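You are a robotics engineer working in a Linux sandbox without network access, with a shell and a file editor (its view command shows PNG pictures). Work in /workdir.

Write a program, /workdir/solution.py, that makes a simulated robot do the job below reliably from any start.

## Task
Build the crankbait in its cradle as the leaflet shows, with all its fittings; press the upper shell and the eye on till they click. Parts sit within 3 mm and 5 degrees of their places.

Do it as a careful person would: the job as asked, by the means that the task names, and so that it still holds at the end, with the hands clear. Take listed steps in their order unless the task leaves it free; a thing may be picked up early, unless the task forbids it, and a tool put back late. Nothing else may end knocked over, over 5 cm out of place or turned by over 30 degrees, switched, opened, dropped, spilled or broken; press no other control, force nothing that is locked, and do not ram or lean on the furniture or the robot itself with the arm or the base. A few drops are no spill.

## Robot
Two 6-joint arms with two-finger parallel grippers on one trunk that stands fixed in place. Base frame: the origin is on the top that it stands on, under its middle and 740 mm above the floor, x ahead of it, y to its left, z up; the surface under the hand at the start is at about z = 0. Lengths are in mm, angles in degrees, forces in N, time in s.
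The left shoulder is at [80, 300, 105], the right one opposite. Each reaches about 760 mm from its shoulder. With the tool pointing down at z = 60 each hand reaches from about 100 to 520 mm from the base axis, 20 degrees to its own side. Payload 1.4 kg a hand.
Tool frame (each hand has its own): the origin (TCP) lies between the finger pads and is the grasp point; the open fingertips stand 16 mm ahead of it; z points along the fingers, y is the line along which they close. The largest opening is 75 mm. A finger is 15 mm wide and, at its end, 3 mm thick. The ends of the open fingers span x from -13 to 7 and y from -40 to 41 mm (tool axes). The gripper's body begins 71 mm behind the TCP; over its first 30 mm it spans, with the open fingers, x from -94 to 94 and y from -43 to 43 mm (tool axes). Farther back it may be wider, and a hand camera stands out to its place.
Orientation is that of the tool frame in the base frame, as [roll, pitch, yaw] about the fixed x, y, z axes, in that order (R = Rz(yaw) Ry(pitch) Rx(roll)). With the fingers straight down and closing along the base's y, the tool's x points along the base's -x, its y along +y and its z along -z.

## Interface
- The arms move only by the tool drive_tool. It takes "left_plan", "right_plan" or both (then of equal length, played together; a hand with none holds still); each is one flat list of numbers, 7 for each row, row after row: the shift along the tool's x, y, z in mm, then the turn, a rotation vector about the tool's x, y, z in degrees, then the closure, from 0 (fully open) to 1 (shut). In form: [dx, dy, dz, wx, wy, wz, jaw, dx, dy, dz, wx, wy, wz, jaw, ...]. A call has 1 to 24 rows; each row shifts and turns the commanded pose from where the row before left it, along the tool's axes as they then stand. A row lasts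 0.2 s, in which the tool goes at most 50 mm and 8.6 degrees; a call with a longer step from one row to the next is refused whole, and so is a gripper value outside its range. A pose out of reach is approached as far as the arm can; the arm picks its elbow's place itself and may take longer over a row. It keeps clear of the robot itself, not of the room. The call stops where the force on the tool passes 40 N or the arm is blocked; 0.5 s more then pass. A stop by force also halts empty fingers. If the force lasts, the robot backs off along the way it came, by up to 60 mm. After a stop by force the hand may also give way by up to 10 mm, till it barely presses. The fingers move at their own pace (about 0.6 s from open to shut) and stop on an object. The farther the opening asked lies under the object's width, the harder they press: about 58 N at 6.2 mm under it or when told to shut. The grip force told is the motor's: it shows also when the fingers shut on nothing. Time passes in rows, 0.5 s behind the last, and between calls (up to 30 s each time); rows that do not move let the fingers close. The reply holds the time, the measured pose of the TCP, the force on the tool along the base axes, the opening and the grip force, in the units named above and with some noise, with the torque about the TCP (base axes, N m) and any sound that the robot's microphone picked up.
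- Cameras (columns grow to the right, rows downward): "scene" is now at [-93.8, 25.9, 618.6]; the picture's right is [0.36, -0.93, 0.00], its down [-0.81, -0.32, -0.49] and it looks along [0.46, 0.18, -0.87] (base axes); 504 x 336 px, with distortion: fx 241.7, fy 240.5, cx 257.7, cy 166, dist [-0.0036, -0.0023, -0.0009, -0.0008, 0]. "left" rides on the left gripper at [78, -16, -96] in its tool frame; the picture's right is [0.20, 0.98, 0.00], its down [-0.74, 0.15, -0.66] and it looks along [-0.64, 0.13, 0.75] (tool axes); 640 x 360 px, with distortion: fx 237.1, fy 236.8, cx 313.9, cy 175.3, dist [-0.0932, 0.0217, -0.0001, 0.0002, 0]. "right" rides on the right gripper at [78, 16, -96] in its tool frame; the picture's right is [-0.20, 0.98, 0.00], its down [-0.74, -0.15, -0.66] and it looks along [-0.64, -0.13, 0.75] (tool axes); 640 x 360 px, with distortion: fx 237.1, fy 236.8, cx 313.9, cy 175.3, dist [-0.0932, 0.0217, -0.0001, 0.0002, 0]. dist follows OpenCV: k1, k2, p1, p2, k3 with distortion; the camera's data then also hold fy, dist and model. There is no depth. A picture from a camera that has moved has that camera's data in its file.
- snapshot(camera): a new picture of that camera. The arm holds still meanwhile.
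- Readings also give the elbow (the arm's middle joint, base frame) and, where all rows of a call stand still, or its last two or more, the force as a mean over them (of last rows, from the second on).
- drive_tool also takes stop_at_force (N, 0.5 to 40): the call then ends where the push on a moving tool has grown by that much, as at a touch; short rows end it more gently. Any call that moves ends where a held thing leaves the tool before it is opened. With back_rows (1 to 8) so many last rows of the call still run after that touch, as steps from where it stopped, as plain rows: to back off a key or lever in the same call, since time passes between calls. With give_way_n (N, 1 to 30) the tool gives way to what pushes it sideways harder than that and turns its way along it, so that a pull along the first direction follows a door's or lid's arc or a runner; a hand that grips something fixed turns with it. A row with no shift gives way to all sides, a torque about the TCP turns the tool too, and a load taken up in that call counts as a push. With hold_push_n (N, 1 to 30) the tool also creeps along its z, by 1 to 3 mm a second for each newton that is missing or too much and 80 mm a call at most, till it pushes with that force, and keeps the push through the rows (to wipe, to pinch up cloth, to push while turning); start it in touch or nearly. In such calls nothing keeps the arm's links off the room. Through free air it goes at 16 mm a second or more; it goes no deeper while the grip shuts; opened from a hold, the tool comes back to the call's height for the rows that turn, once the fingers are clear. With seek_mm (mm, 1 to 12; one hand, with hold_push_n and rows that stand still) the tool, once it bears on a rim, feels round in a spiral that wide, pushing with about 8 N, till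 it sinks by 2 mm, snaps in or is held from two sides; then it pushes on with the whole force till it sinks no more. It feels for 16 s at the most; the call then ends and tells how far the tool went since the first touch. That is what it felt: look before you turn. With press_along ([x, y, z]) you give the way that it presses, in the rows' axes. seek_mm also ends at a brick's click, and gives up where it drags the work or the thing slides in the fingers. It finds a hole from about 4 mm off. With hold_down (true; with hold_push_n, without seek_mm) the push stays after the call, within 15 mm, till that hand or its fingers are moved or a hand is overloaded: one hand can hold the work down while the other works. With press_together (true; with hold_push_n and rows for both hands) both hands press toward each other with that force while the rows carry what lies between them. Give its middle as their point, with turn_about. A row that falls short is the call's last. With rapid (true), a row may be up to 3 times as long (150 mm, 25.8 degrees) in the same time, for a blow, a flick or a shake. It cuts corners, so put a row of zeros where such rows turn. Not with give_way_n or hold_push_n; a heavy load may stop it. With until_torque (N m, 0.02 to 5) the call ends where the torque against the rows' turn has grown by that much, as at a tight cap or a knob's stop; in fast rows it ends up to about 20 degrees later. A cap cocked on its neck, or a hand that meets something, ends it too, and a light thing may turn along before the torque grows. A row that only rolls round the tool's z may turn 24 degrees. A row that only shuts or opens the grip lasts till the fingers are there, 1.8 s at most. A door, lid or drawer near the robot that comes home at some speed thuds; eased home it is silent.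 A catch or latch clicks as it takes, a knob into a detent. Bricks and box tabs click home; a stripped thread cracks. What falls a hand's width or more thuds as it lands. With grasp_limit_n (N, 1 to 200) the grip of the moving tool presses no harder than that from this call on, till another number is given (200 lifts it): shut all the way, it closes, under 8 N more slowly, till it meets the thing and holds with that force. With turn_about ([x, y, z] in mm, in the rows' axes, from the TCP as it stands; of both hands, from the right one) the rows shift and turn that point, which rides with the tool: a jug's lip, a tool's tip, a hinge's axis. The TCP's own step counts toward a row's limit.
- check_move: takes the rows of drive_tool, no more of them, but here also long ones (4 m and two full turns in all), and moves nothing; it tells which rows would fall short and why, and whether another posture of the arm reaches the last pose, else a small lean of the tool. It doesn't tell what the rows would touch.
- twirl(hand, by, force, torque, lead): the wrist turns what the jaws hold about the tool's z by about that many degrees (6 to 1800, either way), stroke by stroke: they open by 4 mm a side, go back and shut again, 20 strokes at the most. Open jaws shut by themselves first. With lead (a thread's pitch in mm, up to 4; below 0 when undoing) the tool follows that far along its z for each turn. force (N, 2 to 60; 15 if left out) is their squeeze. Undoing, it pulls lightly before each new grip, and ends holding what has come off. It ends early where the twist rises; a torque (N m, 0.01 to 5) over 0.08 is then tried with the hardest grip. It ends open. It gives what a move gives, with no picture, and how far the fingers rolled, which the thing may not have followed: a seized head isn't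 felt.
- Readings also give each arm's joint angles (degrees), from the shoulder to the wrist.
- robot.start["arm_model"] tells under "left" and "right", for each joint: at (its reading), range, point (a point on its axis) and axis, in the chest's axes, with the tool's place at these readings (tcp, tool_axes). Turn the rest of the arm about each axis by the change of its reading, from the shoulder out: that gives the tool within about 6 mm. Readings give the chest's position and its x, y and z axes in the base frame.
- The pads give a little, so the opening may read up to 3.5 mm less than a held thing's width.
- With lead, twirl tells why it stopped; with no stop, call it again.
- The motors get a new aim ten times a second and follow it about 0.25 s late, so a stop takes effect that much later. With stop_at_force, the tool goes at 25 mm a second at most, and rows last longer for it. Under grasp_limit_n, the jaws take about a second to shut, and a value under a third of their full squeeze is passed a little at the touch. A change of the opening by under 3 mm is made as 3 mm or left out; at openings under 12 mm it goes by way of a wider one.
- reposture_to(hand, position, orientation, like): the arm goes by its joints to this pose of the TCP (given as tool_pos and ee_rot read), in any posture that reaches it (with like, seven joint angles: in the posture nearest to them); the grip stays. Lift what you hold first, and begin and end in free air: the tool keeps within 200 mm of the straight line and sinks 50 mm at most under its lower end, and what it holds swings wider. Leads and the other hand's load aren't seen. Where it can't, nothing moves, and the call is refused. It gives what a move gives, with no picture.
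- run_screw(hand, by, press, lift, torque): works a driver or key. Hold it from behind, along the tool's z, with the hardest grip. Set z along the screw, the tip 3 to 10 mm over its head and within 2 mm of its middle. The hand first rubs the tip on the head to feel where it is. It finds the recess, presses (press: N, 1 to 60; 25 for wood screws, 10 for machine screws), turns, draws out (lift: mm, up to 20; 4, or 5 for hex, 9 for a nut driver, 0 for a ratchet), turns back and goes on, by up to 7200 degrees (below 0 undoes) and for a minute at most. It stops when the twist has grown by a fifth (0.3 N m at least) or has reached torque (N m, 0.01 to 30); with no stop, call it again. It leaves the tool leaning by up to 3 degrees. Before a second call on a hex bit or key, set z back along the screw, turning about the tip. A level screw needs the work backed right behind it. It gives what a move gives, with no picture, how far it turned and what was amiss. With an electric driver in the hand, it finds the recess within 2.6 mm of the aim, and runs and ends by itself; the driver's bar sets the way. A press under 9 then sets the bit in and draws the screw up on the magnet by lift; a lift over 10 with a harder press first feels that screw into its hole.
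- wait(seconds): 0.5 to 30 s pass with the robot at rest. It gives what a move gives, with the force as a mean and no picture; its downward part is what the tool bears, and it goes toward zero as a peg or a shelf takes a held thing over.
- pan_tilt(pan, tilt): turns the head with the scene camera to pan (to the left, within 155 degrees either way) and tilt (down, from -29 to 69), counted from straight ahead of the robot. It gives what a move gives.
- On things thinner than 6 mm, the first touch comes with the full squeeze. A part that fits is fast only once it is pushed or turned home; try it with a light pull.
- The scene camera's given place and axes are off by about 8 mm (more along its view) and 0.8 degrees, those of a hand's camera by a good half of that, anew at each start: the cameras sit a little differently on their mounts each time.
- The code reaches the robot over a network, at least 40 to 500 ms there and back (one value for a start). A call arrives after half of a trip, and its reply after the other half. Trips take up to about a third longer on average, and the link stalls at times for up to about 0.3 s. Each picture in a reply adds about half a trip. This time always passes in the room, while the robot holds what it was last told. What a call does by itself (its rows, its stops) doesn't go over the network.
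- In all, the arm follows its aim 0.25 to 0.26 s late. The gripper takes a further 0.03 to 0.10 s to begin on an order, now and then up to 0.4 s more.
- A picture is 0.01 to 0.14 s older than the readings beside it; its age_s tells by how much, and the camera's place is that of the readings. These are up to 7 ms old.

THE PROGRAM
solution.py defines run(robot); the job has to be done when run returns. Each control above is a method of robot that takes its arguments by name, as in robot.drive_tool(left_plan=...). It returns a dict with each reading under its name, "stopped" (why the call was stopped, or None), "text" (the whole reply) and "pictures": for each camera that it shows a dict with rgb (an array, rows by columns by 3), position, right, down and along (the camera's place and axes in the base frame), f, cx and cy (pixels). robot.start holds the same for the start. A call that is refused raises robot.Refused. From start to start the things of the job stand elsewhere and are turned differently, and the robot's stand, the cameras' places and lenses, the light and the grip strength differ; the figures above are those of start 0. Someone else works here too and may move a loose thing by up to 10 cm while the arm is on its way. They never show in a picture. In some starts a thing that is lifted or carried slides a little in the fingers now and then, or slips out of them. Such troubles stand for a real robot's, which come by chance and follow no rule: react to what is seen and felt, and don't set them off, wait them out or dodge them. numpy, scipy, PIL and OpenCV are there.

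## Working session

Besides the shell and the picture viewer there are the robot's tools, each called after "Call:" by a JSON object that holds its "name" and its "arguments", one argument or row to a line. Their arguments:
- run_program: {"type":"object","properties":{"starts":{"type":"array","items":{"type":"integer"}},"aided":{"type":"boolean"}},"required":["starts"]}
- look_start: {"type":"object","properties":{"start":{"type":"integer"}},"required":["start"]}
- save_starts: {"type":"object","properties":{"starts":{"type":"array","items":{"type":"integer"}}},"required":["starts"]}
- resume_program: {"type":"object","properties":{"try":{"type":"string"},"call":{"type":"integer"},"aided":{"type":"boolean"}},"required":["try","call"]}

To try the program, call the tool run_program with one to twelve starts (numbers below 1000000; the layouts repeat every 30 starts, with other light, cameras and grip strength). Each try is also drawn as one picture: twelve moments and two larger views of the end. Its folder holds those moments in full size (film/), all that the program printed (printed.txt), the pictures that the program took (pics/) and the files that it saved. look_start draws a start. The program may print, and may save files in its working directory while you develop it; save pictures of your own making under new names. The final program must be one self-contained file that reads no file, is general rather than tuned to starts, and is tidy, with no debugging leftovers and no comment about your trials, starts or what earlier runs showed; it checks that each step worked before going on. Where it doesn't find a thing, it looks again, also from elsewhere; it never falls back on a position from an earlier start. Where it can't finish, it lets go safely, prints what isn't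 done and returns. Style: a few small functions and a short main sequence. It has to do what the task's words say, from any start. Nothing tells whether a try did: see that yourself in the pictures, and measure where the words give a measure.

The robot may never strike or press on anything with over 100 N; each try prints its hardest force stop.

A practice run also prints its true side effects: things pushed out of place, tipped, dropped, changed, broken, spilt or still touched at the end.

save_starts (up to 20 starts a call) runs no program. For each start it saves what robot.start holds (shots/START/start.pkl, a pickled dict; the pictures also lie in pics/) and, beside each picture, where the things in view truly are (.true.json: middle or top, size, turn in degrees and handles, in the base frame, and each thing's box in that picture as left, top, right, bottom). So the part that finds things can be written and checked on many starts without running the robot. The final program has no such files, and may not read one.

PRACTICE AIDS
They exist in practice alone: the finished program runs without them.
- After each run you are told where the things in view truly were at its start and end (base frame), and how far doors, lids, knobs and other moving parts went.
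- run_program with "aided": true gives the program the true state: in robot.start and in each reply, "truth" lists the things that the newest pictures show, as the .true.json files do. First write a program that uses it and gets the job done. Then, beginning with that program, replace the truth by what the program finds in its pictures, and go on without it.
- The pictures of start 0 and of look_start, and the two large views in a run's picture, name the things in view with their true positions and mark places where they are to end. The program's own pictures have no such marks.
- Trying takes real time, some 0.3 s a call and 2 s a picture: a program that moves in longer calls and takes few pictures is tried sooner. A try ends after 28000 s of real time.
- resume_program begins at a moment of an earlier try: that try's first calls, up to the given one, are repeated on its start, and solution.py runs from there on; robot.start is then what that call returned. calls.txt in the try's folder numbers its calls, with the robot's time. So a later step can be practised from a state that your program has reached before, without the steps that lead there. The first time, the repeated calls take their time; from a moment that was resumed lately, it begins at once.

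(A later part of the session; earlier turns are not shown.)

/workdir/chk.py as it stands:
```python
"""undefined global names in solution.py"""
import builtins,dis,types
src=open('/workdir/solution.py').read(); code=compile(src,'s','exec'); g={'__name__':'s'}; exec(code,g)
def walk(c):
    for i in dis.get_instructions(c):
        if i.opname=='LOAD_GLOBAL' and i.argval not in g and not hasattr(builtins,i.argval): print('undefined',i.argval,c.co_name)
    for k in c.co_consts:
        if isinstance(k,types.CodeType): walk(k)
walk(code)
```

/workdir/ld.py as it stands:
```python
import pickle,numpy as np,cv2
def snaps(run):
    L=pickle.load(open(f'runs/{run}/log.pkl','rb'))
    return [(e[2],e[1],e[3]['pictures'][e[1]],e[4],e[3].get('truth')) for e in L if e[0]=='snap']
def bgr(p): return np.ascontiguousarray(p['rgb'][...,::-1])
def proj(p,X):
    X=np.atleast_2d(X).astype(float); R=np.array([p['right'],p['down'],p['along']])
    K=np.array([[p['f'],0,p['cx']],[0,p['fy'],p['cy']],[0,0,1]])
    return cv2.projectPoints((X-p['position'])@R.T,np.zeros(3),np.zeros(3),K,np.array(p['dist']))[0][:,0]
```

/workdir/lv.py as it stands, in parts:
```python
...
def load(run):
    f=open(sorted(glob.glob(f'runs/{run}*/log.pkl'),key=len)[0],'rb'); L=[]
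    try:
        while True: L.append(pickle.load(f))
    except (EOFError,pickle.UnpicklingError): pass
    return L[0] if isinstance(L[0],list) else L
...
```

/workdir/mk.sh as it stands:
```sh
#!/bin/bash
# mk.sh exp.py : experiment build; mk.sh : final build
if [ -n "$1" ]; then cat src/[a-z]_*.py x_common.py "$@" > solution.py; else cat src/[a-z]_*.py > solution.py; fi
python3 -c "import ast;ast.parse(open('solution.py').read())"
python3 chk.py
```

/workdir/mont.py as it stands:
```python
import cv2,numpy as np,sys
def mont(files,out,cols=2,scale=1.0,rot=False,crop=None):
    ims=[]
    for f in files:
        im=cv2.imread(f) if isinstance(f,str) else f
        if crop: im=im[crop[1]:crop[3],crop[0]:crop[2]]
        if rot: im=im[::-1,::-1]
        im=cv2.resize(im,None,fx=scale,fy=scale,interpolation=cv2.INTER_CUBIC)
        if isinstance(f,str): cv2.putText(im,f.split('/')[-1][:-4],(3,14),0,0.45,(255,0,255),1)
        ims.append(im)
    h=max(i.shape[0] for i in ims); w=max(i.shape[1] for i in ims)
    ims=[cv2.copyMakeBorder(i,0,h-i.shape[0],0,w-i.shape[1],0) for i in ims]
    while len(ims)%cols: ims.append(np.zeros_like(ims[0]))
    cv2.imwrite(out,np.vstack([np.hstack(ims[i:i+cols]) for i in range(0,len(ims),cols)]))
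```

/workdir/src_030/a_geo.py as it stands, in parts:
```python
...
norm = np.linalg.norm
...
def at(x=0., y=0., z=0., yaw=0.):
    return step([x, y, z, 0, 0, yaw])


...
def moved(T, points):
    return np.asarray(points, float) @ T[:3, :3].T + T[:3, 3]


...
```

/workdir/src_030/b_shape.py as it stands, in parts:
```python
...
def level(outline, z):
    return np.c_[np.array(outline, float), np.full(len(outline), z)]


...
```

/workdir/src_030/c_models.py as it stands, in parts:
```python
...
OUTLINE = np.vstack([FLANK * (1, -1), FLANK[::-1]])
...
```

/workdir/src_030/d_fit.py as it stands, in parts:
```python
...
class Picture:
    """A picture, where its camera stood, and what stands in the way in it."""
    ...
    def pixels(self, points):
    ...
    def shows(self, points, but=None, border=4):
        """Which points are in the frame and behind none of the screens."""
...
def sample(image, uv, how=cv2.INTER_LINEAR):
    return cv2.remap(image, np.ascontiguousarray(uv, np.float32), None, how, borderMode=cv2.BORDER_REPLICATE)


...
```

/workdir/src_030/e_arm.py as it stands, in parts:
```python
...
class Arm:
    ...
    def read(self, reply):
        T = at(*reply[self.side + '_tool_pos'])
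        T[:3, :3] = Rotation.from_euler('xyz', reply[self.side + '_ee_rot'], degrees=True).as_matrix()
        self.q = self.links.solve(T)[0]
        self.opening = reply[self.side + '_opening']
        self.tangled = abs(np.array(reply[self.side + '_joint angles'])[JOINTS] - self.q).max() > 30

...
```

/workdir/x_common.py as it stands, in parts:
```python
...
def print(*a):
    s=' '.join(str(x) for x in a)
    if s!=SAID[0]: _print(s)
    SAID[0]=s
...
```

```bash
cd /workdir && ./mk.sh && cmp solution.py sol_031.py && cp -r src src_032 && cp solution.py sol_032.py && awk 'length>120' solution.py | wc -l && diff sol_030.py solution.py | grep '^>' | cut -c3-; ls runs | sed 's/.*start//' | sort -n | uniq | tail -15 | tr '\n' ' '
```

```text
0
        self.lip, _, self.upper, self.eye = self.parts[-4:]
def handiest(bench, tools, width, ground, extra):
    """The arm that takes one of these tool poses with the least effort and extra cost, and which one."""
    costs = np.array([effort(arm, tools, width, ground) + extra + arm.parked for arm in bench.arms])
    a, k = np.unravel_index(costs.argmin(), costs.shape)
    if not np.isfinite(costs[a, k]):
        raise Trouble('no fingertip gets there')
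    return bench.arms[a], k


def slanting(bench, part):
    """Gives two pictures of a part in the cradle from different sides and, if asked again, three."""
    eyes, pictures = [part.middle + UP], []
    while len(pictures) < 3 and len(eyes) < 6:
        pictures.append(picture)
        if len(pictures) > 1:
            yield pictures


def seated(bench, part):
    """Whether slanting views together show a part in its seat."""
    for pictures in slanting(bench, part):
        found = fit([(picture, part.shape) for picture in pictures], part.goal, spread(1.5, 1.5, 2, 4, 4, 3))
        turned = inv(part.goal) @ found.T
        miss = moved(turned, part.shape.middle) - part.shape.middle
        off = [norm(miss[:2]), abs(miss[2]), tilt_of(turned), 0 if part.round else abs(yaw_of(turned))]
        if np.less(off, LEEWAY[part.whole][:4]).all() and found.score > LEEWAY[part.whole][4]:
            return True
def creep(bench):
    """The lip's pose in its slit, if it shows there. The upper shell tells where the lower one lies under it."""
    lower = bench.lip.host
    for pictures in slanting(bench, bench.lip):
        shell = fit([(picture, UPPER) for picture in pictures], bench.upper.T, spread(1.5, 1.5, 2, 2, 2, 2))
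        T = at(*shell.T[:2, 3], lower.T[2, 3], yaw_of(shell.T))
        found = fit([(picture, LIP) for picture in pictures], T @ SLIT @ at(2), spread(2.5, 1.5, .5, 1, 1, 4),
                    (6, 4, 3, 2, 1.5))
        if shell.score > (.65 if len(pictures) < 3 else .45) and found.score > (.55 if len(pictures) < 3 else .4):
            lower.put(T, lower.anchor)
            return inv(T @ SLIT) @ found.T
    return None


    arm.set_jaws(opening + 4.5)
    tools = np.array([pinch(*point, point[2], yaw, lean) for yaw, lean in ways])
    arm, k = handiest(bench, at(z=lift) @ tools, -2 * GAP, bench.ground(), (ways[:, 1] + 3) ** 2 / 20)
    arm.set_jaws(0, 30)
    return arm, tools[k]
def tuck(bench, lip, out):
    """Takes the lip by its blade, which squares it, and pushes it back into its slit by so much."""
    grips = pinches(2.8, (0, 180), *[(x, 0, 7, 2, abs(x - 32) / 4) for x in (28, 32, 37)], leans=range(-30, 41, 5))
    holds = np.array([grip.T for grip in grips])
    arm, k = handiest(bench, lip.goal @ holds, 2.8, bench.ground(lip), [grip.cost for grip in grips])
    arm.set_jaws(2.8 + 2 * GAP)
    hover(bench, arm, at(z=HOVER) @ lip.goal @ holds[k])
    arm.settle(at(z=18) @ lip.goal @ holds[k])
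    bench.look(arm)
    descend(arm, lip.goal @ holds[k], False)
    arm.set_jaws(0, 45)
    home, push = lip.goal @ at(-out - .5) @ holds[k], -2.5 * lip.goal[:3, 0] - UP / 2
    with contextlib.suppress(Trouble):
        arm.bear(PADS[:3, 3], (home, push, 6), (home, push, 3))
    release(bench, arm)


TRIES = 20


    """Takes a part to be done. A shell is a landmark from then on; after the eye, the lip is to be checked again."""
    if part is bench.eye:
        bench.lip.placed, bench.lip.tries = False, TRIES - 3
def lip_home(bench):
    """Whether the lip sits well within 3 mm and 5 degrees. Nothing locks it, so it is pushed back where it does not."""
    for share in (.55, .68, .8, .95):
        if (T := creep(bench)) is None:
            break
        miss = moved(T, LIP.middle) - LIP.middle
        if max(norm(miss[:2]) / 3, abs(yaw_of(T)) / 5) < share:
            return True
        tuck(bench, bench.lip, max(miss[0], 0))
    return False


def fasten(bench, part):
    """Presses a part on till it clicks; the upper shell only with the lip home under it."""
    return (part is bench.eye or lip_home(bench)) and any(press(bench, part, spot) for spot in part.spots)


    elif part is bench.lip and bench.eye.placed:
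        part.placed = lip_home(bench)
    elif part.spots and not fasten(bench, part):
        if part.tries > TRIES:
172 173 179 181 187 190 191 193 195 202 204 205 207 208 210 
```

Call:
{"name": "run_program", "arguments": {
  "starts": [212,213,214,215,216,218,219,222,224,226,227,228]
}}

```text
start 212: the program ran to its end; ended at 1018 s after 501 calls; force stops 0; side effects: none; picture: runs/032_start212/film.png
truly, at the start (base frame, mm): lure cradle middle [316.0, 188.0, 11.0], turned -117.0 degrees; lower lure shell middle [424.0, 496.0, 24.0], turned 75.0 degrees; ballast weight middle [376.0, -116.0, 22.0], turned -157.0 degrees; rattle capsule middle [417.0, 14.0, 10.0], turned 39.0 degrees; ballast weight middle [349.0, -130.0, 22.0], turned -98.0 degrees; rattle capsule middle [468.0, -188.0, 10.0], turned 28.0 degrees; diving lip middle [328.0, -79.0, 26.0], turned -89.0 degrees; tail fin middle [264.0, -182.0, 23.0], turned -89.0 degrees; upper lure shell middle [520.0, 481.0, 15.0], turned 69.0 degrees; lure shell board middle [394.0, 448.0, 9.0], turned -103.0 degrees; lure fittings board middle [323.0, -130.0, 11.0], turned -89.0 degrees; leaflet middle [605.0, 64.0, 133.0], turned -87.0 degrees; blue t-shirt middle [354.0, 687.0, 30.0], its own corners (two of the hem, then the upper outer ends) [[388.0, 800.0, 3.0], [296.0, 692.0, 2.0], [311.0, 678.0, 14.0], [429.0, 726.0, 1.0]], the middle of its top edge [325.0, 624.0, 5.0], 19% lying open
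truly, at the end (base frame, mm): lure cradle middle [316.0, 188.0, 11.0], turned -117.0 degrees; lower lure shell middle [321.0, 198.0, 20.0], turned -116.0 degrees; hook hanger middle [305.0, 227.0, 22.0], turned -116.0 degrees; hook hanger middle [290.0, 187.0, 22.0], turned -116.0 degrees; diving lip middle [327.0, 274.0, 24.0], turned 110.0 degrees; tail fin middle [280.0, 114.0, 22.0], turned -116.0 degrees; upper lure shell middle [321.0, 198.0, 31.0], turned -117.0 degrees; lure eye middle [351.0, 250.0, 40.0], turned -72.0 degrees

start 213: the program ran to its end; ended at 954 s after 471 calls; force stops 0; side effects: none; picture: runs/032_start213/film.png
truly, at the start (base frame, mm): lure cradle middle [354.0, -40.0, 11.0], turned -4.0 degrees; lower lure shell middle [149.0, 185.0, 22.0], turned -86.0 degrees; ballast weight middle [231.0, -311.0, 10.0], turned -148.0 degrees; rattle capsule middle [450.0, -390.0, 10.0], turned 90.0 degrees; hook hanger middle [319.0, -178.0, 23.0], turned -96.0 degrees; ballast weight middle [354.0, -202.0, 22.0], turned 48.0 degrees; rattle capsule middle [441.0, -253.0, 22.0], turned -84.0 degrees; diving lip middle [385.0, -200.0, 26.0], turned -96.0 degrees; tail fin middle [309.0, -294.0, 23.0], turned -96.0 degrees; upper lure shell middle [345.0, 208.0, 23.0], turned 109.0 degrees; lure eye middle [379.0, -296.0, 22.0], turned -96.0 degrees; lure fittings board middle [374.0, -250.0, 11.0], turned -96.0 degrees; lure shell board middle [264.0, 216.0, 9.0], turned -113.0 degrees; blue t-shirt middle [354.0, 487.0, 30.0], its own corners (two of the hem, then the upper outer ends) [[388.0, 600.0, 3.0], [296.0, 492.0, 2.0], [311.0, 478.0, 14.0], [429.0, 526.0, 1.0]], the middle of its top edge [325.0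, 424.0, 5.0], 19% lying open; leaflet middle [614.0, -121.0, 133.0], turned -91.0 degrees
truly, at the end (base frame, mm): lure cradle middle [354.0, -40.0, 11.0], turned -4.0 degrees; lower lure shell middle [342.0, -39.0, 20.0], turned -3.0 degrees; hook hanger middle [322.0, -65.0, 22.0], turned -2.0 degrees; hook hanger middle [365.0, -62.0, 22.0], turned -3.0 degrees; diving lip middle [271.0, -62.0, 24.0], turned -138.0 degrees; tail fin middle [436.0, -43.0, 22.0], turned -3.0 degrees; upper lure shell middle [342.0, -39.0, 31.0], turned -3.0 degrees; lure eye middle [282.0, -32.0, 40.0], turned -60.0 degrees

start 214: the program ran to its end; ended at 1171 s after 552 calls; force stops 0; side effects: none; picture: runs/032_start214/film.png
truly, at the start (base frame, mm): lure cradle middle [291.0, 218.0, 11.0], turned 8.0 degrees; lower lure shell middle [151.0, 461.0, 22.0], turned -121.0 degrees; ballast weight middle [474.0, -43.0, 10.0], turned 139.0 degrees; rattle capsule middle [379.0, -190.0, 22.0], turned 64.0 degrees; hook hanger middle [304.0, -53.0, 23.0], turned -83.0 degrees; ballast weight middle [442.0, -145.0, 22.0], turned -164.0 degrees; hook hanger middle [310.0, -103.0, 23.0], turned -83.0 degrees; diving lip middle [373.0, -60.0, 26.0], turned -83.0 degrees; tail fin middle [320.0, -169.0, 23.0], turned -83.0 degrees; upper lure shell middle [310.0, 503.0, 21.0], turned -99.0 degrees; lure eye middle [389.0, -155.0, 22.0], turned -83.0 degrees; leaflet middle [606.0, 225.0, 133.0], turned -89.0 degrees; lure fittings board middle [373.0, -111.0, 11.0], turned -83.0 degrees; lure shell board middle [256.0, 430.0, 9.0], turned -80.0 degrees; blue t-shirt middle [354.0, 687.0, 30.0], its own corners (two of the hem, then the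 upper outer ends) [[388.0, 800.0, 3.0], [296.0, 692.0, 2.0], [311.0, 678.0, 14.0], [429.0, 726.0, 1.0]], the middle of its top edge [325.0, 624.0, 5.0], 19% lying open
truly, at the end (base frame, mm): lure cradle middle [291.0, 218.0, 11.0], turned 8.0 degrees; lower lure shell middle [279.0, 216.0, 20.0], turned 6.0 degrees; hook hanger middle [263.0, 188.0, 22.0], turned 6.0 degrees; hook hanger middle [306.0, 196.0, 22.0], turned 5.0 degrees; diving lip middle [212.0, 182.0, 24.0], turned -128.0 degrees; tail fin middle [373.0, 226.0, 22.0], turned 4.0 degrees; upper lure shell middle [279.0, 216.0, 31.0], turned 7.0 degrees; lure eye middle [219.0, 213.0, 40.0], turned -50.0 degrees

start 215: the program ran to its end; ended at 1550 s after 687 calls; force stops 0; side effects: none; picture: runs/032_start215/film.png
truly, at the start (base frame, mm): lure cradle middle [313.0, 184.0, 11.0], turned 87.0 degrees; lower lure shell middle [185.0, 517.0, 16.0], turned -107.0 degrees; ballast weight middle [310.0, 13.0, 10.0], turned -63.0 degrees; rattle capsule middle [356.0, -92.0, 22.0], turned 167.0 degrees; hook hanger middle [313.0, -44.0, 23.0], turned -93.0 degrees; ballast weight middle [471.0, 8.0, 10.0], turned -45.0 degrees; rattle capsule middle [470.0, -127.0, 22.0], turned -46.0 degrees; hook hanger middle [311.0, -94.0, 23.0], turned -93.0 degrees; diving lip middle [381.0, -63.0, 26.0], turned -93.0 degrees; tail fin middle [310.0, -161.0, 23.0], turned -93.0 degrees; upper lure shell middle [377.0, 463.0, 22.0], turned 76.0 degrees; lure eye middle [380.0, -159.0, 22.0], turned -93.0 degrees; lure fittings board middle [372.0, -114.0, 11.0], turned -93.0 degrees; lure shell board middle [288.0, 451.0, 9.0], turned -106.0 degrees; leaflet middle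 [606.0, 213.0, 133.0], turned -89.0 degrees; blue t-shirt middle [354.0, 687.0, 30.0], its own corners (two of the hem, then the upper outer ends) [[388.0, 800.0, 3.0], [296.0, 692.0, 2.0], [311.0, 678.0, 14.0], [429.0, 726.0, 1.0]], the middle of its top edge [325.0, 624.0, 5.0], 19% lying open
truly, at the end (base frame, mm): lure cradle middle [313.0, 184.0, 11.0], turned 87.0 degrees; lower lure shell middle [312.0, 173.0, 20.0], turned 86.0 degrees; hook hanger middle [337.0, 152.0, 22.0], turned 87.0 degrees; diving lip middle [333.0, 102.0, 24.0], turned -49.0 degrees; tail fin middle [317.0, 267.0, 22.0], turned 87.0 degrees; upper lure shell middle [312.0, 173.0, 31.0], turned 86.0 degrees; lure eye middle [304.0, 113.0, 40.0], turned -47.0 degrees
the upper shell is not where it was; trying again

start 216: the program ran to its end; ended at 1129 s after 507 calls; force stops 0; side effects: none; picture: runs/032_start216/film.png
truly, at the start (base frame, mm): lure cradle middle [317.0, -150.0, 11.0], turned 40.0 degrees; lower lure shell middle [138.0, 102.0, 10.0], turned 85.0 degrees; ballast weight middle [386.0, -399.0, 22.0], turned -68.0 degrees; rattle capsule middle [351.0, -392.0, 22.0], turned 168.0 degrees; hook hanger middle [307.0, -338.0, 23.0], turned -88.0 degrees; ballast weight middle [484.0, -468.0, 10.0], turned -74.0 degrees; hook hanger middle [309.0, -388.0, 23.0], turned -88.0 degrees; diving lip middle [376.0, -350.0, 26.0], turned -88.0 degrees; tail fin middle [314.0, -454.0, 23.0], turned -88.0 degrees; upper lure shell middle [367.0, 210.0, 19.0], turned -37.0 degrees; lure eye middle [384.0, -446.0, 22.0], turned -88.0 degrees; blue t-shirt middle [354.0, 387.0, 30.0], its own corners (two of the hem, then the upper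 outer ends) [[388.0, 500.0, 3.0], [296.0, 392.0, 2.0], [311.0, 378.0, 14.0], [429.0, 426.0, 1.0]], the middle of its top edge [325.0, 324.0, 5.0], 19% lying open; lure fittings board middle [372.0, -401.0, 11.0], turned -88.0 degrees; leaflet middle [598.0, -223.0, 133.0], turned -90.0 degrees; lure shell board middle [267.0, 154.0, 9.0], turned -89.0 degrees; striped lure body middle [443.0, 640.0, 36.0], turned -90.0 degrees
truly, at the end (base frame, mm): lure cradle middle [317.0, -150.0, 11.0], turned 40.0 degrees; lower lure shell middle [308.0, -157.0, 20.0], turned 39.0 degrees; ballast weight middle [302.0, -160.0, 23.0], turned -71.0 degrees; rattle capsule middle [335.0, -133.0, 23.0], turned 159.0 degrees; hook hanger middle [311.0, -190.0, 22.0], turned 38.0 degrees; ballast weight middle [284.0, -175.0, 23.0], turned 132.0 degrees; rattle capsule middle [317.0, -145.0, 23.0], turned 134.0 degrees; hook hanger middle [341.0, -160.0, 22.0], turned 38.0 degrees; diving lip middle [270.0, -222.0, 24.0], turned -96.0 degrees; tail fin middle [383.0, -99.0, 22.0], turned 36.0 degrees; upper lure shell middle [308.0, -157.0, 31.0], turned 38.0 degrees; lure eye middle [259.0, -192.0, 40.0], turned 35.0 degrees

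start 218: the program ran to its end; ended at 1121 s after 527 calls; force stops 0; side effects: none; picture: runs/032_start218/film.png
truly, at the start (base frame, mm): lure cradle middle [325.0, 256.0, 11.0], turned -179.0 degrees; lower lure shell middle [163.0, 494.0, 16.0], turned -107.0 degrees; ballast weight middle [383.0, -67.0, 22.0], turned 169.0 degrees; rattle capsule middle [466.0, -41.0, 10.0], turned -180.0 degrees; hook hanger middle [286.0, -14.0, 23.0], turned -92.0 degrees; ballast weight middle [343.0, -182.0, 10.0], turned -170.0 degrees; rattle capsule middle [230.0, -77.0, 5.0], turned -132.0 degrees; hook hanger middle [284.0, -64.0, 23.0], turned -92.0 degrees; diving lip middle [354.0, -32.0, 26.0], turned -92.0 degrees; tail fin middle [284.0, -131.0, 23.0], turned -92.0 degrees; upper lure shell middle [360.0, 422.0, 21.0], turned -65.0 degrees; lure eye middle [354.0, -128.0, 22.0], turned -92.0 degrees; lure shell board middle [280.0, 463.0, 9.0], turned -109.0 degrees; lure fittings board middle [346.0, -83.0, 11.0], turned -92.0 degrees; leaflet middle [620.0, 106.0, 133.0], turned -89.0 degrees; blue t-shirt middle [354.0, 687.0, 30.0], its own corners (two of the hem, then the upper outer ends) [[388.0, 800.0, 3.0], [296.0, 692.0, 2.0], [311.0, 678.0, 14.0], [429.0, 726.0, 1.0]], the middle of its top edge [325.0, 624.0, 5.0], 19% lying open
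truly, at the end (base frame, mm): lure cradle middle [325.0, 256.0, 11.0], turned -179.0 degrees; lower lure shell middle [337.0, 256.0, 20.0], turned -177.0 degrees; hook hanger middle [355.0, 284.0, 22.0], turned -176.0 degrees; hook hanger middle [312.0, 277.0, 22.0], turned -177.0 degrees; diving lip middle [406.0, 285.0, 24.0], turned 48.0 degrees; tail fin middle [243.0, 252.0, 22.0], turned -177.0 degrees; upper lure shell middle [337.0, 256.0, 31.0], turned -177.0 degrees; lure eye middle [397.0, 255.0, 40.0], turned 74.0 degrees

start 219: the program ran to its end; ended at 961 s after 482 calls; force stops 0; side effects: none; picture: runs/032_start219/film.png
truly, at the start (base frame, mm): lure cradle middle [290.0, 66.0, 11.0], turned -57.0 degrees; lower lure shell middle [236.0, 297.0, 10.0], turned 113.0 degrees; ballast weight middle [475.0, -212.0, 10.0], turned -122.0 degrees; rattle capsule middle [398.0, -287.0, 10.0], turned 119.0 degrees; hook hanger middle [228.0, -161.0, 23.0], turned -73.0 degrees; ballast weight middle [470.0, -274.0, 10.0], turned -154.0 degrees; rattle capsule middle [336.0, -194.0, 22.0], turned 28.0 degrees; hook hanger middle [243.0, -208.0, 23.0], turned -73.0 degrees; diving lip middle [298.0, -155.0, 26.0], turned -73.0 degrees; tail fin middle [264.0, -272.0, 23.0], turned -73.0 degrees; upper lure shell middle [427.0, 348.0, 25.0], turned -88.0 degrees; lure eye middle [330.0, -246.0, 22.0], turned -73.0 degrees; lure shell board middle [377.0, 345.0, 9.0], turned -87.0 degrees; lure fittings board middle [307.0, -206.0, 11.0], turned -73.0 degrees; blue t-shirt middle [354.0, 587.0, 30.0], its own corners (two of the hem, then the upper outer ends) [[388.0, 700.0, 3.0], [296.0, 592.0, 2.0], [311.0, 578.0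, 14.0], [429.0, 626.0, 1.0]], the middle of its top edge [325.0, 524.0, 5.0], 19% lying open; leaflet middle [606.0, 44.0, 133.0], turned -90.0 degrees
truly, at the end (base frame, mm): lure cradle middle [291.0, 66.0, 11.0], turned -57.0 degrees; lower lure shell middle [284.0, 76.0, 20.0], turned -56.0 degrees; hook hanger middle [251.0, 77.0, 22.0], turned -56.0 degrees; hook hanger middle [279.0, 44.0, 22.0], turned -57.0 degrees; diving lip middle [223.0, 120.0, 24.0], turned 170.0 degrees; tail fin middle [336.0, -2.0, 22.0], turned -56.0 degrees; upper lure shell middle [284.0, 76.0, 31.0], turned -56.0 degrees; lure eye middle [254.0, 128.0, 40.0], turned -39.0 degrees
the left arm was stopped on its way; trying again

start 222: the program ran to its end; ended at 1104 s after 531 calls; force stops 0; side effects: none; picture: runs/032_start222/film.png
truly, at the start (base frame, mm): lure cradle middle [287.0, 136.0, 11.0], turned 3.0 degrees; lower lure shell middle [309.0, 461.0, 22.0], turned -157.0 degrees; ballast weight middle [407.0, -159.0, 7.0], turned -176.0 degrees; rattle capsule middle [240.0, -53.0, 10.0], turned 89.0 degrees; hook hanger middle [311.0, 4.0, 23.0], turned -82.0 degrees; ballast weight middle [483.0, 15.0, 10.0], turned -146.0 degrees; rattle capsule middle [481.0, -86.0, 22.0], turned -135.0 degrees; hook hanger middle [319.0, -46.0, 23.0], turned -82.0 degrees; diving lip middle [381.0, -1.0, 26.0], turned -82.0 degrees; tail fin middle [331.0, -111.0, 23.0], turned -82.0 degrees; upper lure shell middle [516.0, 482.0, 18.0], turned 166.0 degrees; lure eye middle [399.0, -96.0, 22.0], turned -82.0 degrees; lure shell board middle [408.0, 455.0, 9.0], turned -89.0 degrees; leaflet middle [621.0, 186.0, 133.0], turned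 -90.0 degrees; lure fittings board middle [383.0, -53.0, 11.0], turned -82.0 degrees; blue t-shirt middle [354.0, 687.0, 30.0], its own corners (two of the hem, then the upper outer ends) [[388.0, 800.0, 3.0], [296.0, 692.0, 2.0], [311.0, 678.0, 14.0], [429.0, 726.0, 1.0]], the middle of its top edge [325.0, 624.0, 5.0], 19% lying open
truly, at the end (base frame, mm): lure cradle middle [287.0, 136.0, 11.0], turned 3.0 degrees; lower lure shell middle [276.0, 136.0, 20.0], turned 3.0 degrees; hook hanger middle [258.0, 108.0, 22.0], turned 3.0 degrees; hook hanger middle [301.0, 115.0, 22.0], turned 3.0 degrees; diving lip middle [207.0, 106.0, 24.0], turned -132.0 degrees; tail fin middle [370.0, 142.0, 22.0], turned 6.0 degrees; upper lure shell middle [276.0, 136.0, 31.0], turned 3.0 degrees; lure eye middle [216.0, 137.0, 40.0], turned -179.0 degrees

start 224: the program ran to its end; ended at 1003 s after 481 calls; force stops 0; side effects: none; picture: runs/032_start224/film.png
truly, at the start (base frame, mm): lure cradle middle [310.0, 149.0, 11.0], turned -23.0 degrees; lower lure shell middle [221.0, 475.0, 20.0], turned 9.0 degrees; ballast weight middle [182.0, -24.0, 7.0], turned -104.0 degrees; rattle capsule middle [191.0, 34.0, 5.0], turned -146.0 degrees; hook hanger middle [245.0, -17.0, 23.0], turned -95.0 degrees; ballast weight middle [340.0, -155.0, 22.0], turned -90.0 degrees; rattle capsule middle [351.0, -29.0, 22.0], turned 176.0 degrees; hook hanger middle [240.0, -67.0, 23.0], turned -95.0 degrees; diving lip middle [311.0, -38.0, 26.0], turned -95.0 degrees; tail fin middle [237.0, -133.0, 23.0], turned -95.0 degrees; upper lure shell middle [345.0, 394.0, 23.0], turned 67.0 degrees; lure eye middle [307.0, -134.0, 22.0],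 turned -95.0 degrees; lure shell board middle [331.0, 431.0, 9.0], turned -108.0 degrees; leaflet middle [573.0, 168.0, 133.0], turned -89.0 degrees; lure fittings board middle [301.0, -88.0, 11.0], turned -95.0 degrees; blue t-shirt middle [304.0, 687.0, 30.0], its own corners (two of the hem, then the upper outer ends) [[338.0, 800.0, 3.0], [246.0, 692.0, 2.0], [261.0, 678.0, 14.0], [379.0, 726.0, 1.0]], the middle of its top edge [275.0, 624.0, 5.0], 19% lying open
truly, at the end (base frame, mm): lure cradle middle [310.0, 149.0, 11.0], turned -23.0 degrees; lower lure shell middle [300.0, 154.0, 20.0], turned -23.0 degrees; hook hanger middle [272.0, 137.0, 22.0], turned -23.0 degrees; hook hanger middle [313.0, 125.0, 22.0], turned -23.0 degrees; diving lip middle [226.0, 157.0, 24.0], turned -157.0 degrees; tail fin middle [387.0, 118.0, 22.0], turned -21.0 degrees; upper lure shell middle [300.0, 154.0, 31.0], turned -23.0 degrees; lure eye middle [246.0, 182.0, 40.0], turned -127.0 degrees

start 226: the program ran to its end; ended at 1475 s after 674 calls; force stops 0; side effects: none; picture: runs/032_start226/film.png
truly, at the start (base frame, mm): lure cradle middle [322.0, 125.0, 11.0], turned -83.0 degrees; lower lure shell middle [218.0, 463.0, 18.0], turned 171.0 degrees; ballast weight middle [400.0, -201.0, 22.0], turned 103.0 degrees; rattle capsule middle [235.0, -134.0, 10.0], turned -58.0 degrees; hook hanger middle [294.0, -74.0, 23.0], turned -90.0 degrees; ballast weight middle [365.0, -155.0, 22.0], turned -26.0 degrees; rattle capsule middle [478.0, -243.0, 10.0], turned 106.0 degrees; hook hanger middle [294.0, -124.0, 23.0], turned -90.0 degrees; diving lip middle [362.0, -89.0, 26.0], turned -90.0 degrees; tail fin middle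 [296.0, -191.0, 23.0], turned -90.0 degrees; upper lure shell middle [463.0, 452.0, 17.0], turned 34.0 degrees; lure eye middle [366.0, -185.0, 22.0], turned -90.0 degrees; lure shell board middle [345.0, 420.0, 9.0], turned -99.0 degrees; lure fittings board middle [356.0, -140.0, 11.0], turned -90.0 degrees; leaflet middle [605.0, 81.0, 133.0], turned -88.0 degrees; blue t-shirt middle [354.0, 637.0, 30.0], its own corners (two of the hem, then the upper outer ends) [[388.0, 750.0, 3.0], [296.0, 642.0, 2.0], [311.0, 628.0, 14.0], [429.0, 676.0, 1.0]], the middle of its top edge [325.0, 574.0, 5.0], 19% lying open
truly, at the end (base frame, mm): lure cradle middle [322.0, 125.0, 11.0], turned -83.0 degrees; lower lure shell middle [321.0, 137.0, 20.0], turned -82.0 degrees; hook hanger middle [292.0, 152.0, 22.0], turned -80.0 degrees; diving lip middle [285.0, 203.0, 24.0], turned 142.0 degrees; tail fin middle [334.0, 44.0, 22.0], turned -82.0 degrees; upper lure shell middle [321.0, 137.0, 31.0], turned -82.0 degrees; lure eye middle [317.0, 197.0, 40.0], turned 74.0 degrees
the eye slipped out; trying again
the eye slipped out; trying again

start 227: the program ran to its end; ended at 1120 s after 559 calls; force stops 0; side effects: none; picture: runs/032_start227/film.png
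truly, at the start (base frame, mm): lure cradle middle [359.0, -131.0, 11.0], turned 6.0 degrees; lower lure shell middle [194.0, 42.0, 19.0], turned 42.0 degrees; ballast weight middle [479.0, -434.0, 22.0], turned 165.0 degrees; rattle capsule middle [455.0, -290.0, 10.0], turned -98.0 degrees; hook hanger middle [320.0, -373.0, 23.0], turned -92.0 degrees; ballast weight middle [419.0, -428.0, 22.0], turned -172.0 degrees; hook hanger middle [318.0, -423.0, 23.0], turned -92.0 degrees; diving lip middle [387.0, -390.0, 26.0], turned -92.0 degrees; tail fin middle [318.0, -490.0, 23.0], turned -92.0 degrees; upper lure shell middle [394.0, 127.0, 19.0], turned 112.0 degrees; lure eye middle [388.0, -486.0, 22.0], turned -92.0 degrees; blue t-shirt middle [354.0, 387.0, 30.0], its own corners (two of the hem, then the upper outer ends) [[388.0, 500.0, 3.0], [296.0, 392.0, 2.0], [311.0, 378.0, 14.0], [429.0, 426.0, 1.0]], the middle of its top edge [325.0, 324.0, 5.0], 19% lying open; lure fittings board middle [380.0, -441.0, 11.0], turned -92.0 degrees; lure shell board middle [300.0, 135.0, 9.0], turned -79.0 degrees; leaflet middle [617.0, -136.0, 133.0], turned -92.0 degrees; striped lure body middle [443.0, 640.0, 36.0], turned -90.0 degrees
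truly, at the end (base frame, mm): lure cradle middle [359.0, -131.0, 11.0], turned 6.0 degrees; lower lure shell middle [348.0, -132.0, 20.0], turned 7.0 degrees; hook hanger middle [332.0, -161.0, 22.0], turned 7.0 degrees; hook hanger middle [374.0, -152.0, 22.0], turned 7.0 degrees; diving lip middle [282.0, -167.0, 24.0], turned -128.0 degrees; tail fin middle [441.0, -120.0, 22.0], turned 7.0 degrees; upper lure shell middle [348.0, -132.0, 31.0], turned 7.0 degrees

start 228: the program ran to its end; ended at 1073 s after 528 calls; force stops 0; side effects: none; picture: runs/032_start228/film.png
truly, at the start (base frame, mm): lure cradle middle [322.0, 169.0, 11.0], turned 107.0 degrees; ballast weight middle [354.0, -76.0, 22.0], turned 177.0 degrees; rattle capsule middle [470.0, -30.0, 10.0], turned -140.0 degrees; hook hanger middle [260.0, -15.0, 23.0], turned -89.0 degrees; ballast weight middle [472.0, -64.0, 10.0], turned -113.0 degrees; rattle capsule middle [277.0, -181.0, 10.0], turned 128.0 degrees; hook hanger middle [260.0, -65.0, 23.0], turned -89.0 degrees; diving lip middle [328.0, -29.0, 26.0], turned -89.0 degrees; tail fin middle [263.0, -131.0, 23.0], turned -89.0 degrees; upper lure shell middle [366.0, 510.0, 19.0], turned 159.0 degrees; lure shell board middle [329.0, 437.0, 9.0], turned -98.0 degrees; leaflet middle [606.0, 167.0, 133.0], turned -90.0 degrees; lure fittings board middle [323.0, -80.0, 11.0], turned -89.0 degrees; blue t-shirt middle [354.0, 687.0, 30.0], its own corners (two of the hem, then the upper outer ends) [[388.0, 800.0, 3.0], [296.0, 692.0, 2.0], [311.0, 678.0, 14.0], [429.0, 726.0, 1.0]], the middle of its top edge [325.0, 624.0, 5.0], 19% lying open
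truly, at the end (base frame, mm): lure cradle middle [322.0, 169.0, 11.0], turned 107.0 degrees; lower lure shell middle [326.0, 158.0, 20.0], turned 108.0 degrees; hook hanger middle [358.0, 148.0, 22.0], turned 108.0 degrees; hook hanger middle [340.0, 188.0, 22.0], turned 108.0 degrees; diving lip middle [373.0, 100.0, 24.0], turned -27.0 degrees; tail fin middle [297.0, 248.0, 22.0], turned 108.0 degrees; upper lure shell middle [326.0, 158.0, 31.0], turned 108.0 degrees; lure eye middle [341.0, 100.0, 40.0], turned 161.0 degrees
```

```bash
cd /workdir && cat > t48.py <<'E'
import numpy as np
np.set_printoptions(precision=1,suppress=True,sign=' ')
E={212:dict(c=(316,188,-117),lo=(321,198,20,-116),h1=(305,227,22,-116),h2=(290,187,22,-116),lip=(327,274,24,110),fin=(280,114,22,-116),up=(321,198,31,-117),eye=(351,250,40,0)),
213:dict(c=(354,-40,-4),lo=(342,-39,20,-3),h1=(322,-65,22,-2),h2=(365,-62,22,-3),lip=(271,-62,24,-138),fin=(436,-43,22,-3),up=(342,-39,31,-3),eye=(282,-32,40,0)),
214:dict(c=(291,218,8),lo=(279,216,20,6),h1=(263,188,22,6),h2=(306,196,22,5),lip=(212,182,24,-128),fin=(373,226,22,4),up=(279,216,31,7),eye=(219,213,40,0)),
215:dict(c=(313,184,87),lo=(312,173,20,86),h1=(337,152,22,87),lip=(333,102,24,-49),fin=(317,267,22,87),up=(312,173,31,86),eye=(304,113,40,0)),
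216:dict(c=(317,-150,40),lo=(308,-157,20,39),h1=(311,-190,22,38),h2=(341,-160,22,38),lip=(270,-222,24,-96),fin=(383,-99,22,36),up=(308,-157,31,38),eye=(259,-192,40,0)),
218:dict(c=(325,256,-179),lo=(337,256,20,-177),h1=(355,284,22,-176),h2=(312,277,22,-177),lip=(406,285,24,48),fin=(243,252,22,-177),up=(337,256,31,-177),eye=(397,255,40,0)),
219:dict(c=(291,66,-57),lo=(284,76,20,-56),h1=(251,77,22,-56),h2=(279,44,22,-57),lip=(223,120,24,170),fin=(336,-2,22,-56),up=(284,76,31,-56),eye=(254,128,40,0)),
222:dict(c=(287,136,3),lo=(276,136,20,3),h1=(258,108,22,3),h2=(301,115,22,3),lip=(207,106,24,-132),fin=(370,142,22,6),up=(276,136,31,3),eye=(216,137,40,0)),
224:dict(c=(310,149,-23),lo=(300,154,20,-23),h1=(272,137,22,-23),h2=(313,125,22,-23),lip=(226,157,24,-157),fin=(387,118,22,-21),up=(300,154,31,-23),eye=(246,182,40,0)),
226:dict(c=(322,125,-83),lo=(321,137,20,-82),h1=(292,152,22,-80),lip=(285,203,24,142),fin=(334,44,22,-82),up=(321,137,31,-82),eye=(317,197,40,0)),
227:dict(c=(359,-131,6),lo=(348,-132,20,7),h1=(332,-161,22,7),h2=(374,-152,22,7),lip=(282,-167,24,-128),fin=(441,-120,22,7),up=(348,-132,31,7)),
228:dict(c=(322,169,107),lo=(326,158,20,108),h1=(358,148,22,108),h2=(340,188,22,108),lip=(373,100,24,-27),fin=(297,248,22,108),up=(326,158,31,108),eye=(341,100,40,0))}
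N=dict(lo=(-12,0,0),up=(0,0,0),h1=(-19,-26.9,0),h2=(24,-22.4,0),lip=(-69.4,-26.3,-135),fin=(94.5,0,0),eye=(-60.2,4,0))
def rel(p,o,yaw):
    a=np.radians(yaw); d=np.subtract(p[:2],o[:2]); return np.array([d@[np.cos(a),np.sin(a)],d@[-np.sin(a),np.cos(a)],p[3]-yaw])
for s,e in E.items():
    t=''
    for k in N:
        if k not in e: t+=' %s   -    '%k; continue
        r=(rel(e[k],e['c'],e['c'][2]) if k=='lo' else rel(e[k],e['lo'],e['lo'][3]))-N[k]
        t+=' %s %.1fmm %2d°'%(k,np.hypot(*r[:2]),0 if k=='eye' else (r[2]+180)%360-180)
    print(s,t)
E
python t48.py; for s in 212 213 214 215 216 218 219 222 224 226 227 228; do echo $s $(grep -ci "snap\b\|click" runs/032_start$s/calls.txt) $(ls runs/032_start$s/pics | wc -l); done; head -3 runs/032_start219/calls.txt; grep -n -i "stop\|block" runs/032_start219/calls.txt | head
```

```text
212  lo 0.8mm  1° up 0.0mm -1° h1 0.2mm  0° h2 0.8mm  0° lip 2.2mm  1° fin 1.0mm  0° eye 0.4mm  0°
213  lo 0.2mm  1° up 0.0mm  0° h1 0.4mm  1° h2 0.7mm  0° lip 0.5mm  0° fin 1.0mm  0° eye 0.2mm  0°
214  lo 0.3mm -2° up 0.0mm  1° h1 0.7mm  0° h2 0.8mm -1° lip 0.9mm  1° fin 0.1mm -2° eye 0.7mm  0°
215  lo 1.1mm -1° up 0.0mm  0° h1 0.5mm  1° h2   -     lip 0.4mm  0° fin 1.6mm  1° eye 0.3mm  0°
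216  lo 0.7mm -1° up 0.0mm -1° h1 0.8mm -1° h2 0.7mm -1° lip 1.1mm  0° fin 2.1mm -3° eye 0.4mm  0°
218  lo 0.2mm  2° up 0.0mm  0° h1 0.5mm  1° h2 0.2mm  0° lip 1.4mm  0° fin 1.0mm  0° eye 0.4mm  0°
219  lo 0.5mm  1° up 0.0mm  0° h1 0.3mm  0° h2 0.4mm -1° lip 1.2mm  1° fin 0.9mm  0° eye 0.4mm  0°
222  lo 1.2mm  0° up 0.0mm  0° h1 0.5mm  0° h2 0.2mm  0° lip 1.1mm  0° fin 1.1mm  3° eye 0.4mm  0°
224  lo 1.1mm  0° up 0.0mm  0° h1 0.3mm  0° h2 1.1mm  0° lip 0.2mm  1° fin 0.9mm  2° eye 0.8mm  0°
226  lo 0.5mm  1° up 0.0mm  0° h1 0.3mm  2° h2   -     lip 1.0mm -1° fin 0.6mm  0° eye 0.5mm  0°
227  lo 1.0mm  1° up 0.0mm  0° h1 0.4mm  0° h2 0.9mm  0° lip 0.5mm  0° fin 0.9mm  0° eye   -    
228  lo 0.7mm  1° up 0.0mm  0° h1 0.6mm  0° h2 0.3mm  0° lip 0.6mm  0° fin 0.2mm  0° eye 0.5mm  0°
212 0 380
213 0 368
214 0 416
215 0 520
216 0 384
218 0 394
219 0 380
222 0 404
224 0 364
226 0 504
227 0 436
228 0 392
1 1.0 s drive_tool
2 1.1 s snapshot
3 2.2 s drive_tool
```

```bash
cd /workdir && ls runs/032_start212/pics | head -6 && cat runs/032_start212/pics/$(ls runs/032_start212/pics | grep json | sed -n 5p) | head -c 600; cat > t49.py <<'E'
from dev import *
import json
from PIL import Image
exec(open('t48.py').read().split('N=dict')[0])
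def pics(s):
    for f in sorted(glob.glob(f'runs/032_start{s}/pics/*.json'),key=lambda f:int(os.path.basename(f).split('_')[0])):
        if 'scene' in f or 'true' in f: continue
        d=json.load(open(f)); d['rgb']=np.array(Image.open(f[:-5]+'.png').convert('RGB'))
        yield os.path.basename(f)[:-5],Picture(d)
def crop(p,T,name,z=3):
    a,b=p.pixels(moved(T,[(0,-8,0),(100,-8,0)])); a2=p.pixels(moved(T,[(-100,-8,0)]))[0]
    v=b-a2; L=norm(v); v/=L; k=L/360
    M=np.array([[k*v[0],-k*v[1],0],[k*v[1],k*v[0],0]]); M[:,2]=(a2+b)/2-M[:,:2]@(215,115)
    im=cv2.warpAffine(np.ascontiguousarray(p.rgb[...,::-1]),M,(430,230),flags=cv2.INTER_CUBIC|cv2.WARP_INVERSE_MAP)
    cv2.putText(im,name,(3,14),0,.5,(0,255,255),1); return im
A,B=[],[]
for s,e in E.items():
    T=at(*e['lo'][:2],24,e['lo'][3]); opened=[]; P=list(pics(s))
    for n,p in P:
        pts=moved(T,level(OUTLINE*(.8,.6),0)); uv=p.pixels(pts)
        if not p.shows(moved(T,level(OUTLINE,0))).all() or norm(p.eye-T[:3,3])>260: continue
        c=np.float32(sample(p.rgb,uv[None])[0])+8
        cream=((c.min(1)>.72*c.max(1))&(c[:,0]>=c[:,1])&(c.max(1)>100)).mean()
        opened.append((n,p,cream))
    good=[o for o in opened if o[2]>.55]
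    n,p,_=good[-1]; A.append(crop(p,T,f'{s} {n}'))
    n,p=P[-1]; B.append(crop(p,T,f'{s} {n}'))
mont(A,'v/a.png',3); mont(B,'v/b.png',3)
E
rm -f v/a.png v/b.png; python t49.py
```

```text
000_left.json
000_left.png
000_right.json
000_right.png
000_scene.json
000_scene.png
{"position": [318.8, 279.5, 213.1], "right": [-0.204, 0.9789, -0.01], "down": [0.7519, 0.1632, 0.6388], "along": [0.627, 0.1228, -0.7694], "f": 237.1, "cx": 313.9, "cy": 175.3, "fy": 236.8, "dist": [-0.0932, 0.0217, -0.0001, 0.0002, 0], "model": "radial", "age_s": 0.076}
```

View /workdir/v/a.png

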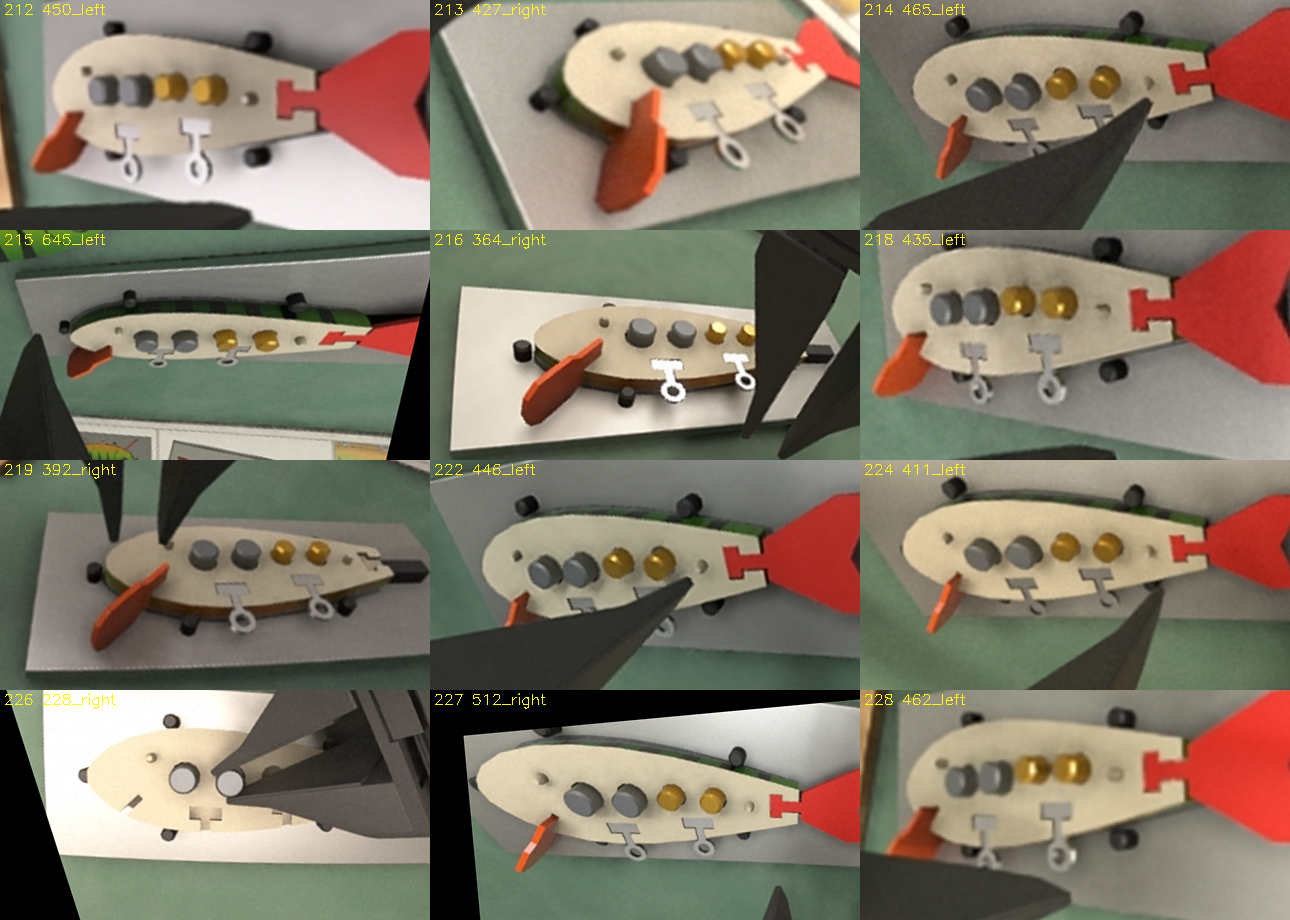

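View /workdir/v/b.png

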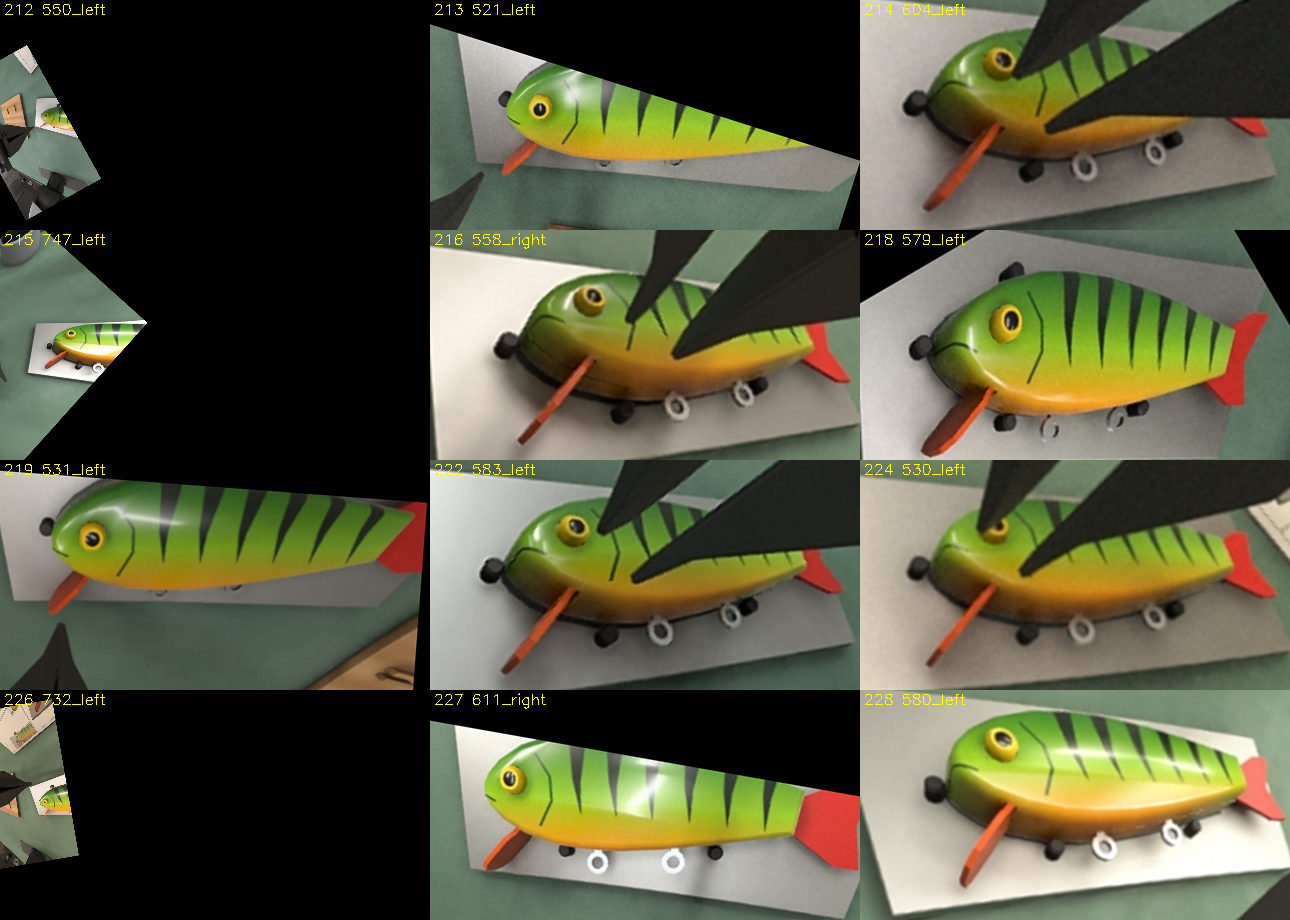

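```bash
cd /workdir && cat > t50.py <<'E'
exec(open('t49.py').read().split('A,B=[],[]')[0])
A=[]
for s,rng in((226,(480,600)),(226,(690,740)),(215,(700,750))):
    e=E[s]; T=at(*e['lo'][:2],24,e['lo'][3])
    P=[(n,p) for n,p in pics(s) if rng[0]<int(n.split('_')[0])<rng[1] and p.shows(moved(T,level(OUTLINE,0))).all() and norm(p.eye-T[:3,3])<260]
    for k in np.linspace(0,len(P)-1,6 if rng[0]==480 else 3).astype(int): A.append(crop(P[k][1],T,f'{s} {P[k][0]}'))
mont(A,'v/a.png',3)
E
rm -f v/a.png; python t50.py; cat runs/032_start219/printed.txt; grep -n reposture runs/032_start219/calls.txt | head -30; python - <<'E'
import re
L=[l.split() for l in open('/workdir/runs/032_start219/calls.txt')]
t=[float(l[1]) for l in L]
print([(L[k][0],round(t[k]-t[k-1],1),L[k][3]) for k in range(1,len(L)) if t[k]-t[k-1]>7])
E
```

```text
the left arm was stopped on its way; trying again
23:23 39.0 s reposture_to
31:31 57.5 s reposture_to
45:45 87.6 s reposture_to
64:64 148.9 s reposture_to
71:71 163.4 s reposture_to
107:107 232.1 s reposture_to
393:393 774.9 s reposture_to
[('13', 7.4, 'drive_tool'), ('60', 8.3, 'drive_tool'), ('63', 22.3, 'drive_tool')]
```

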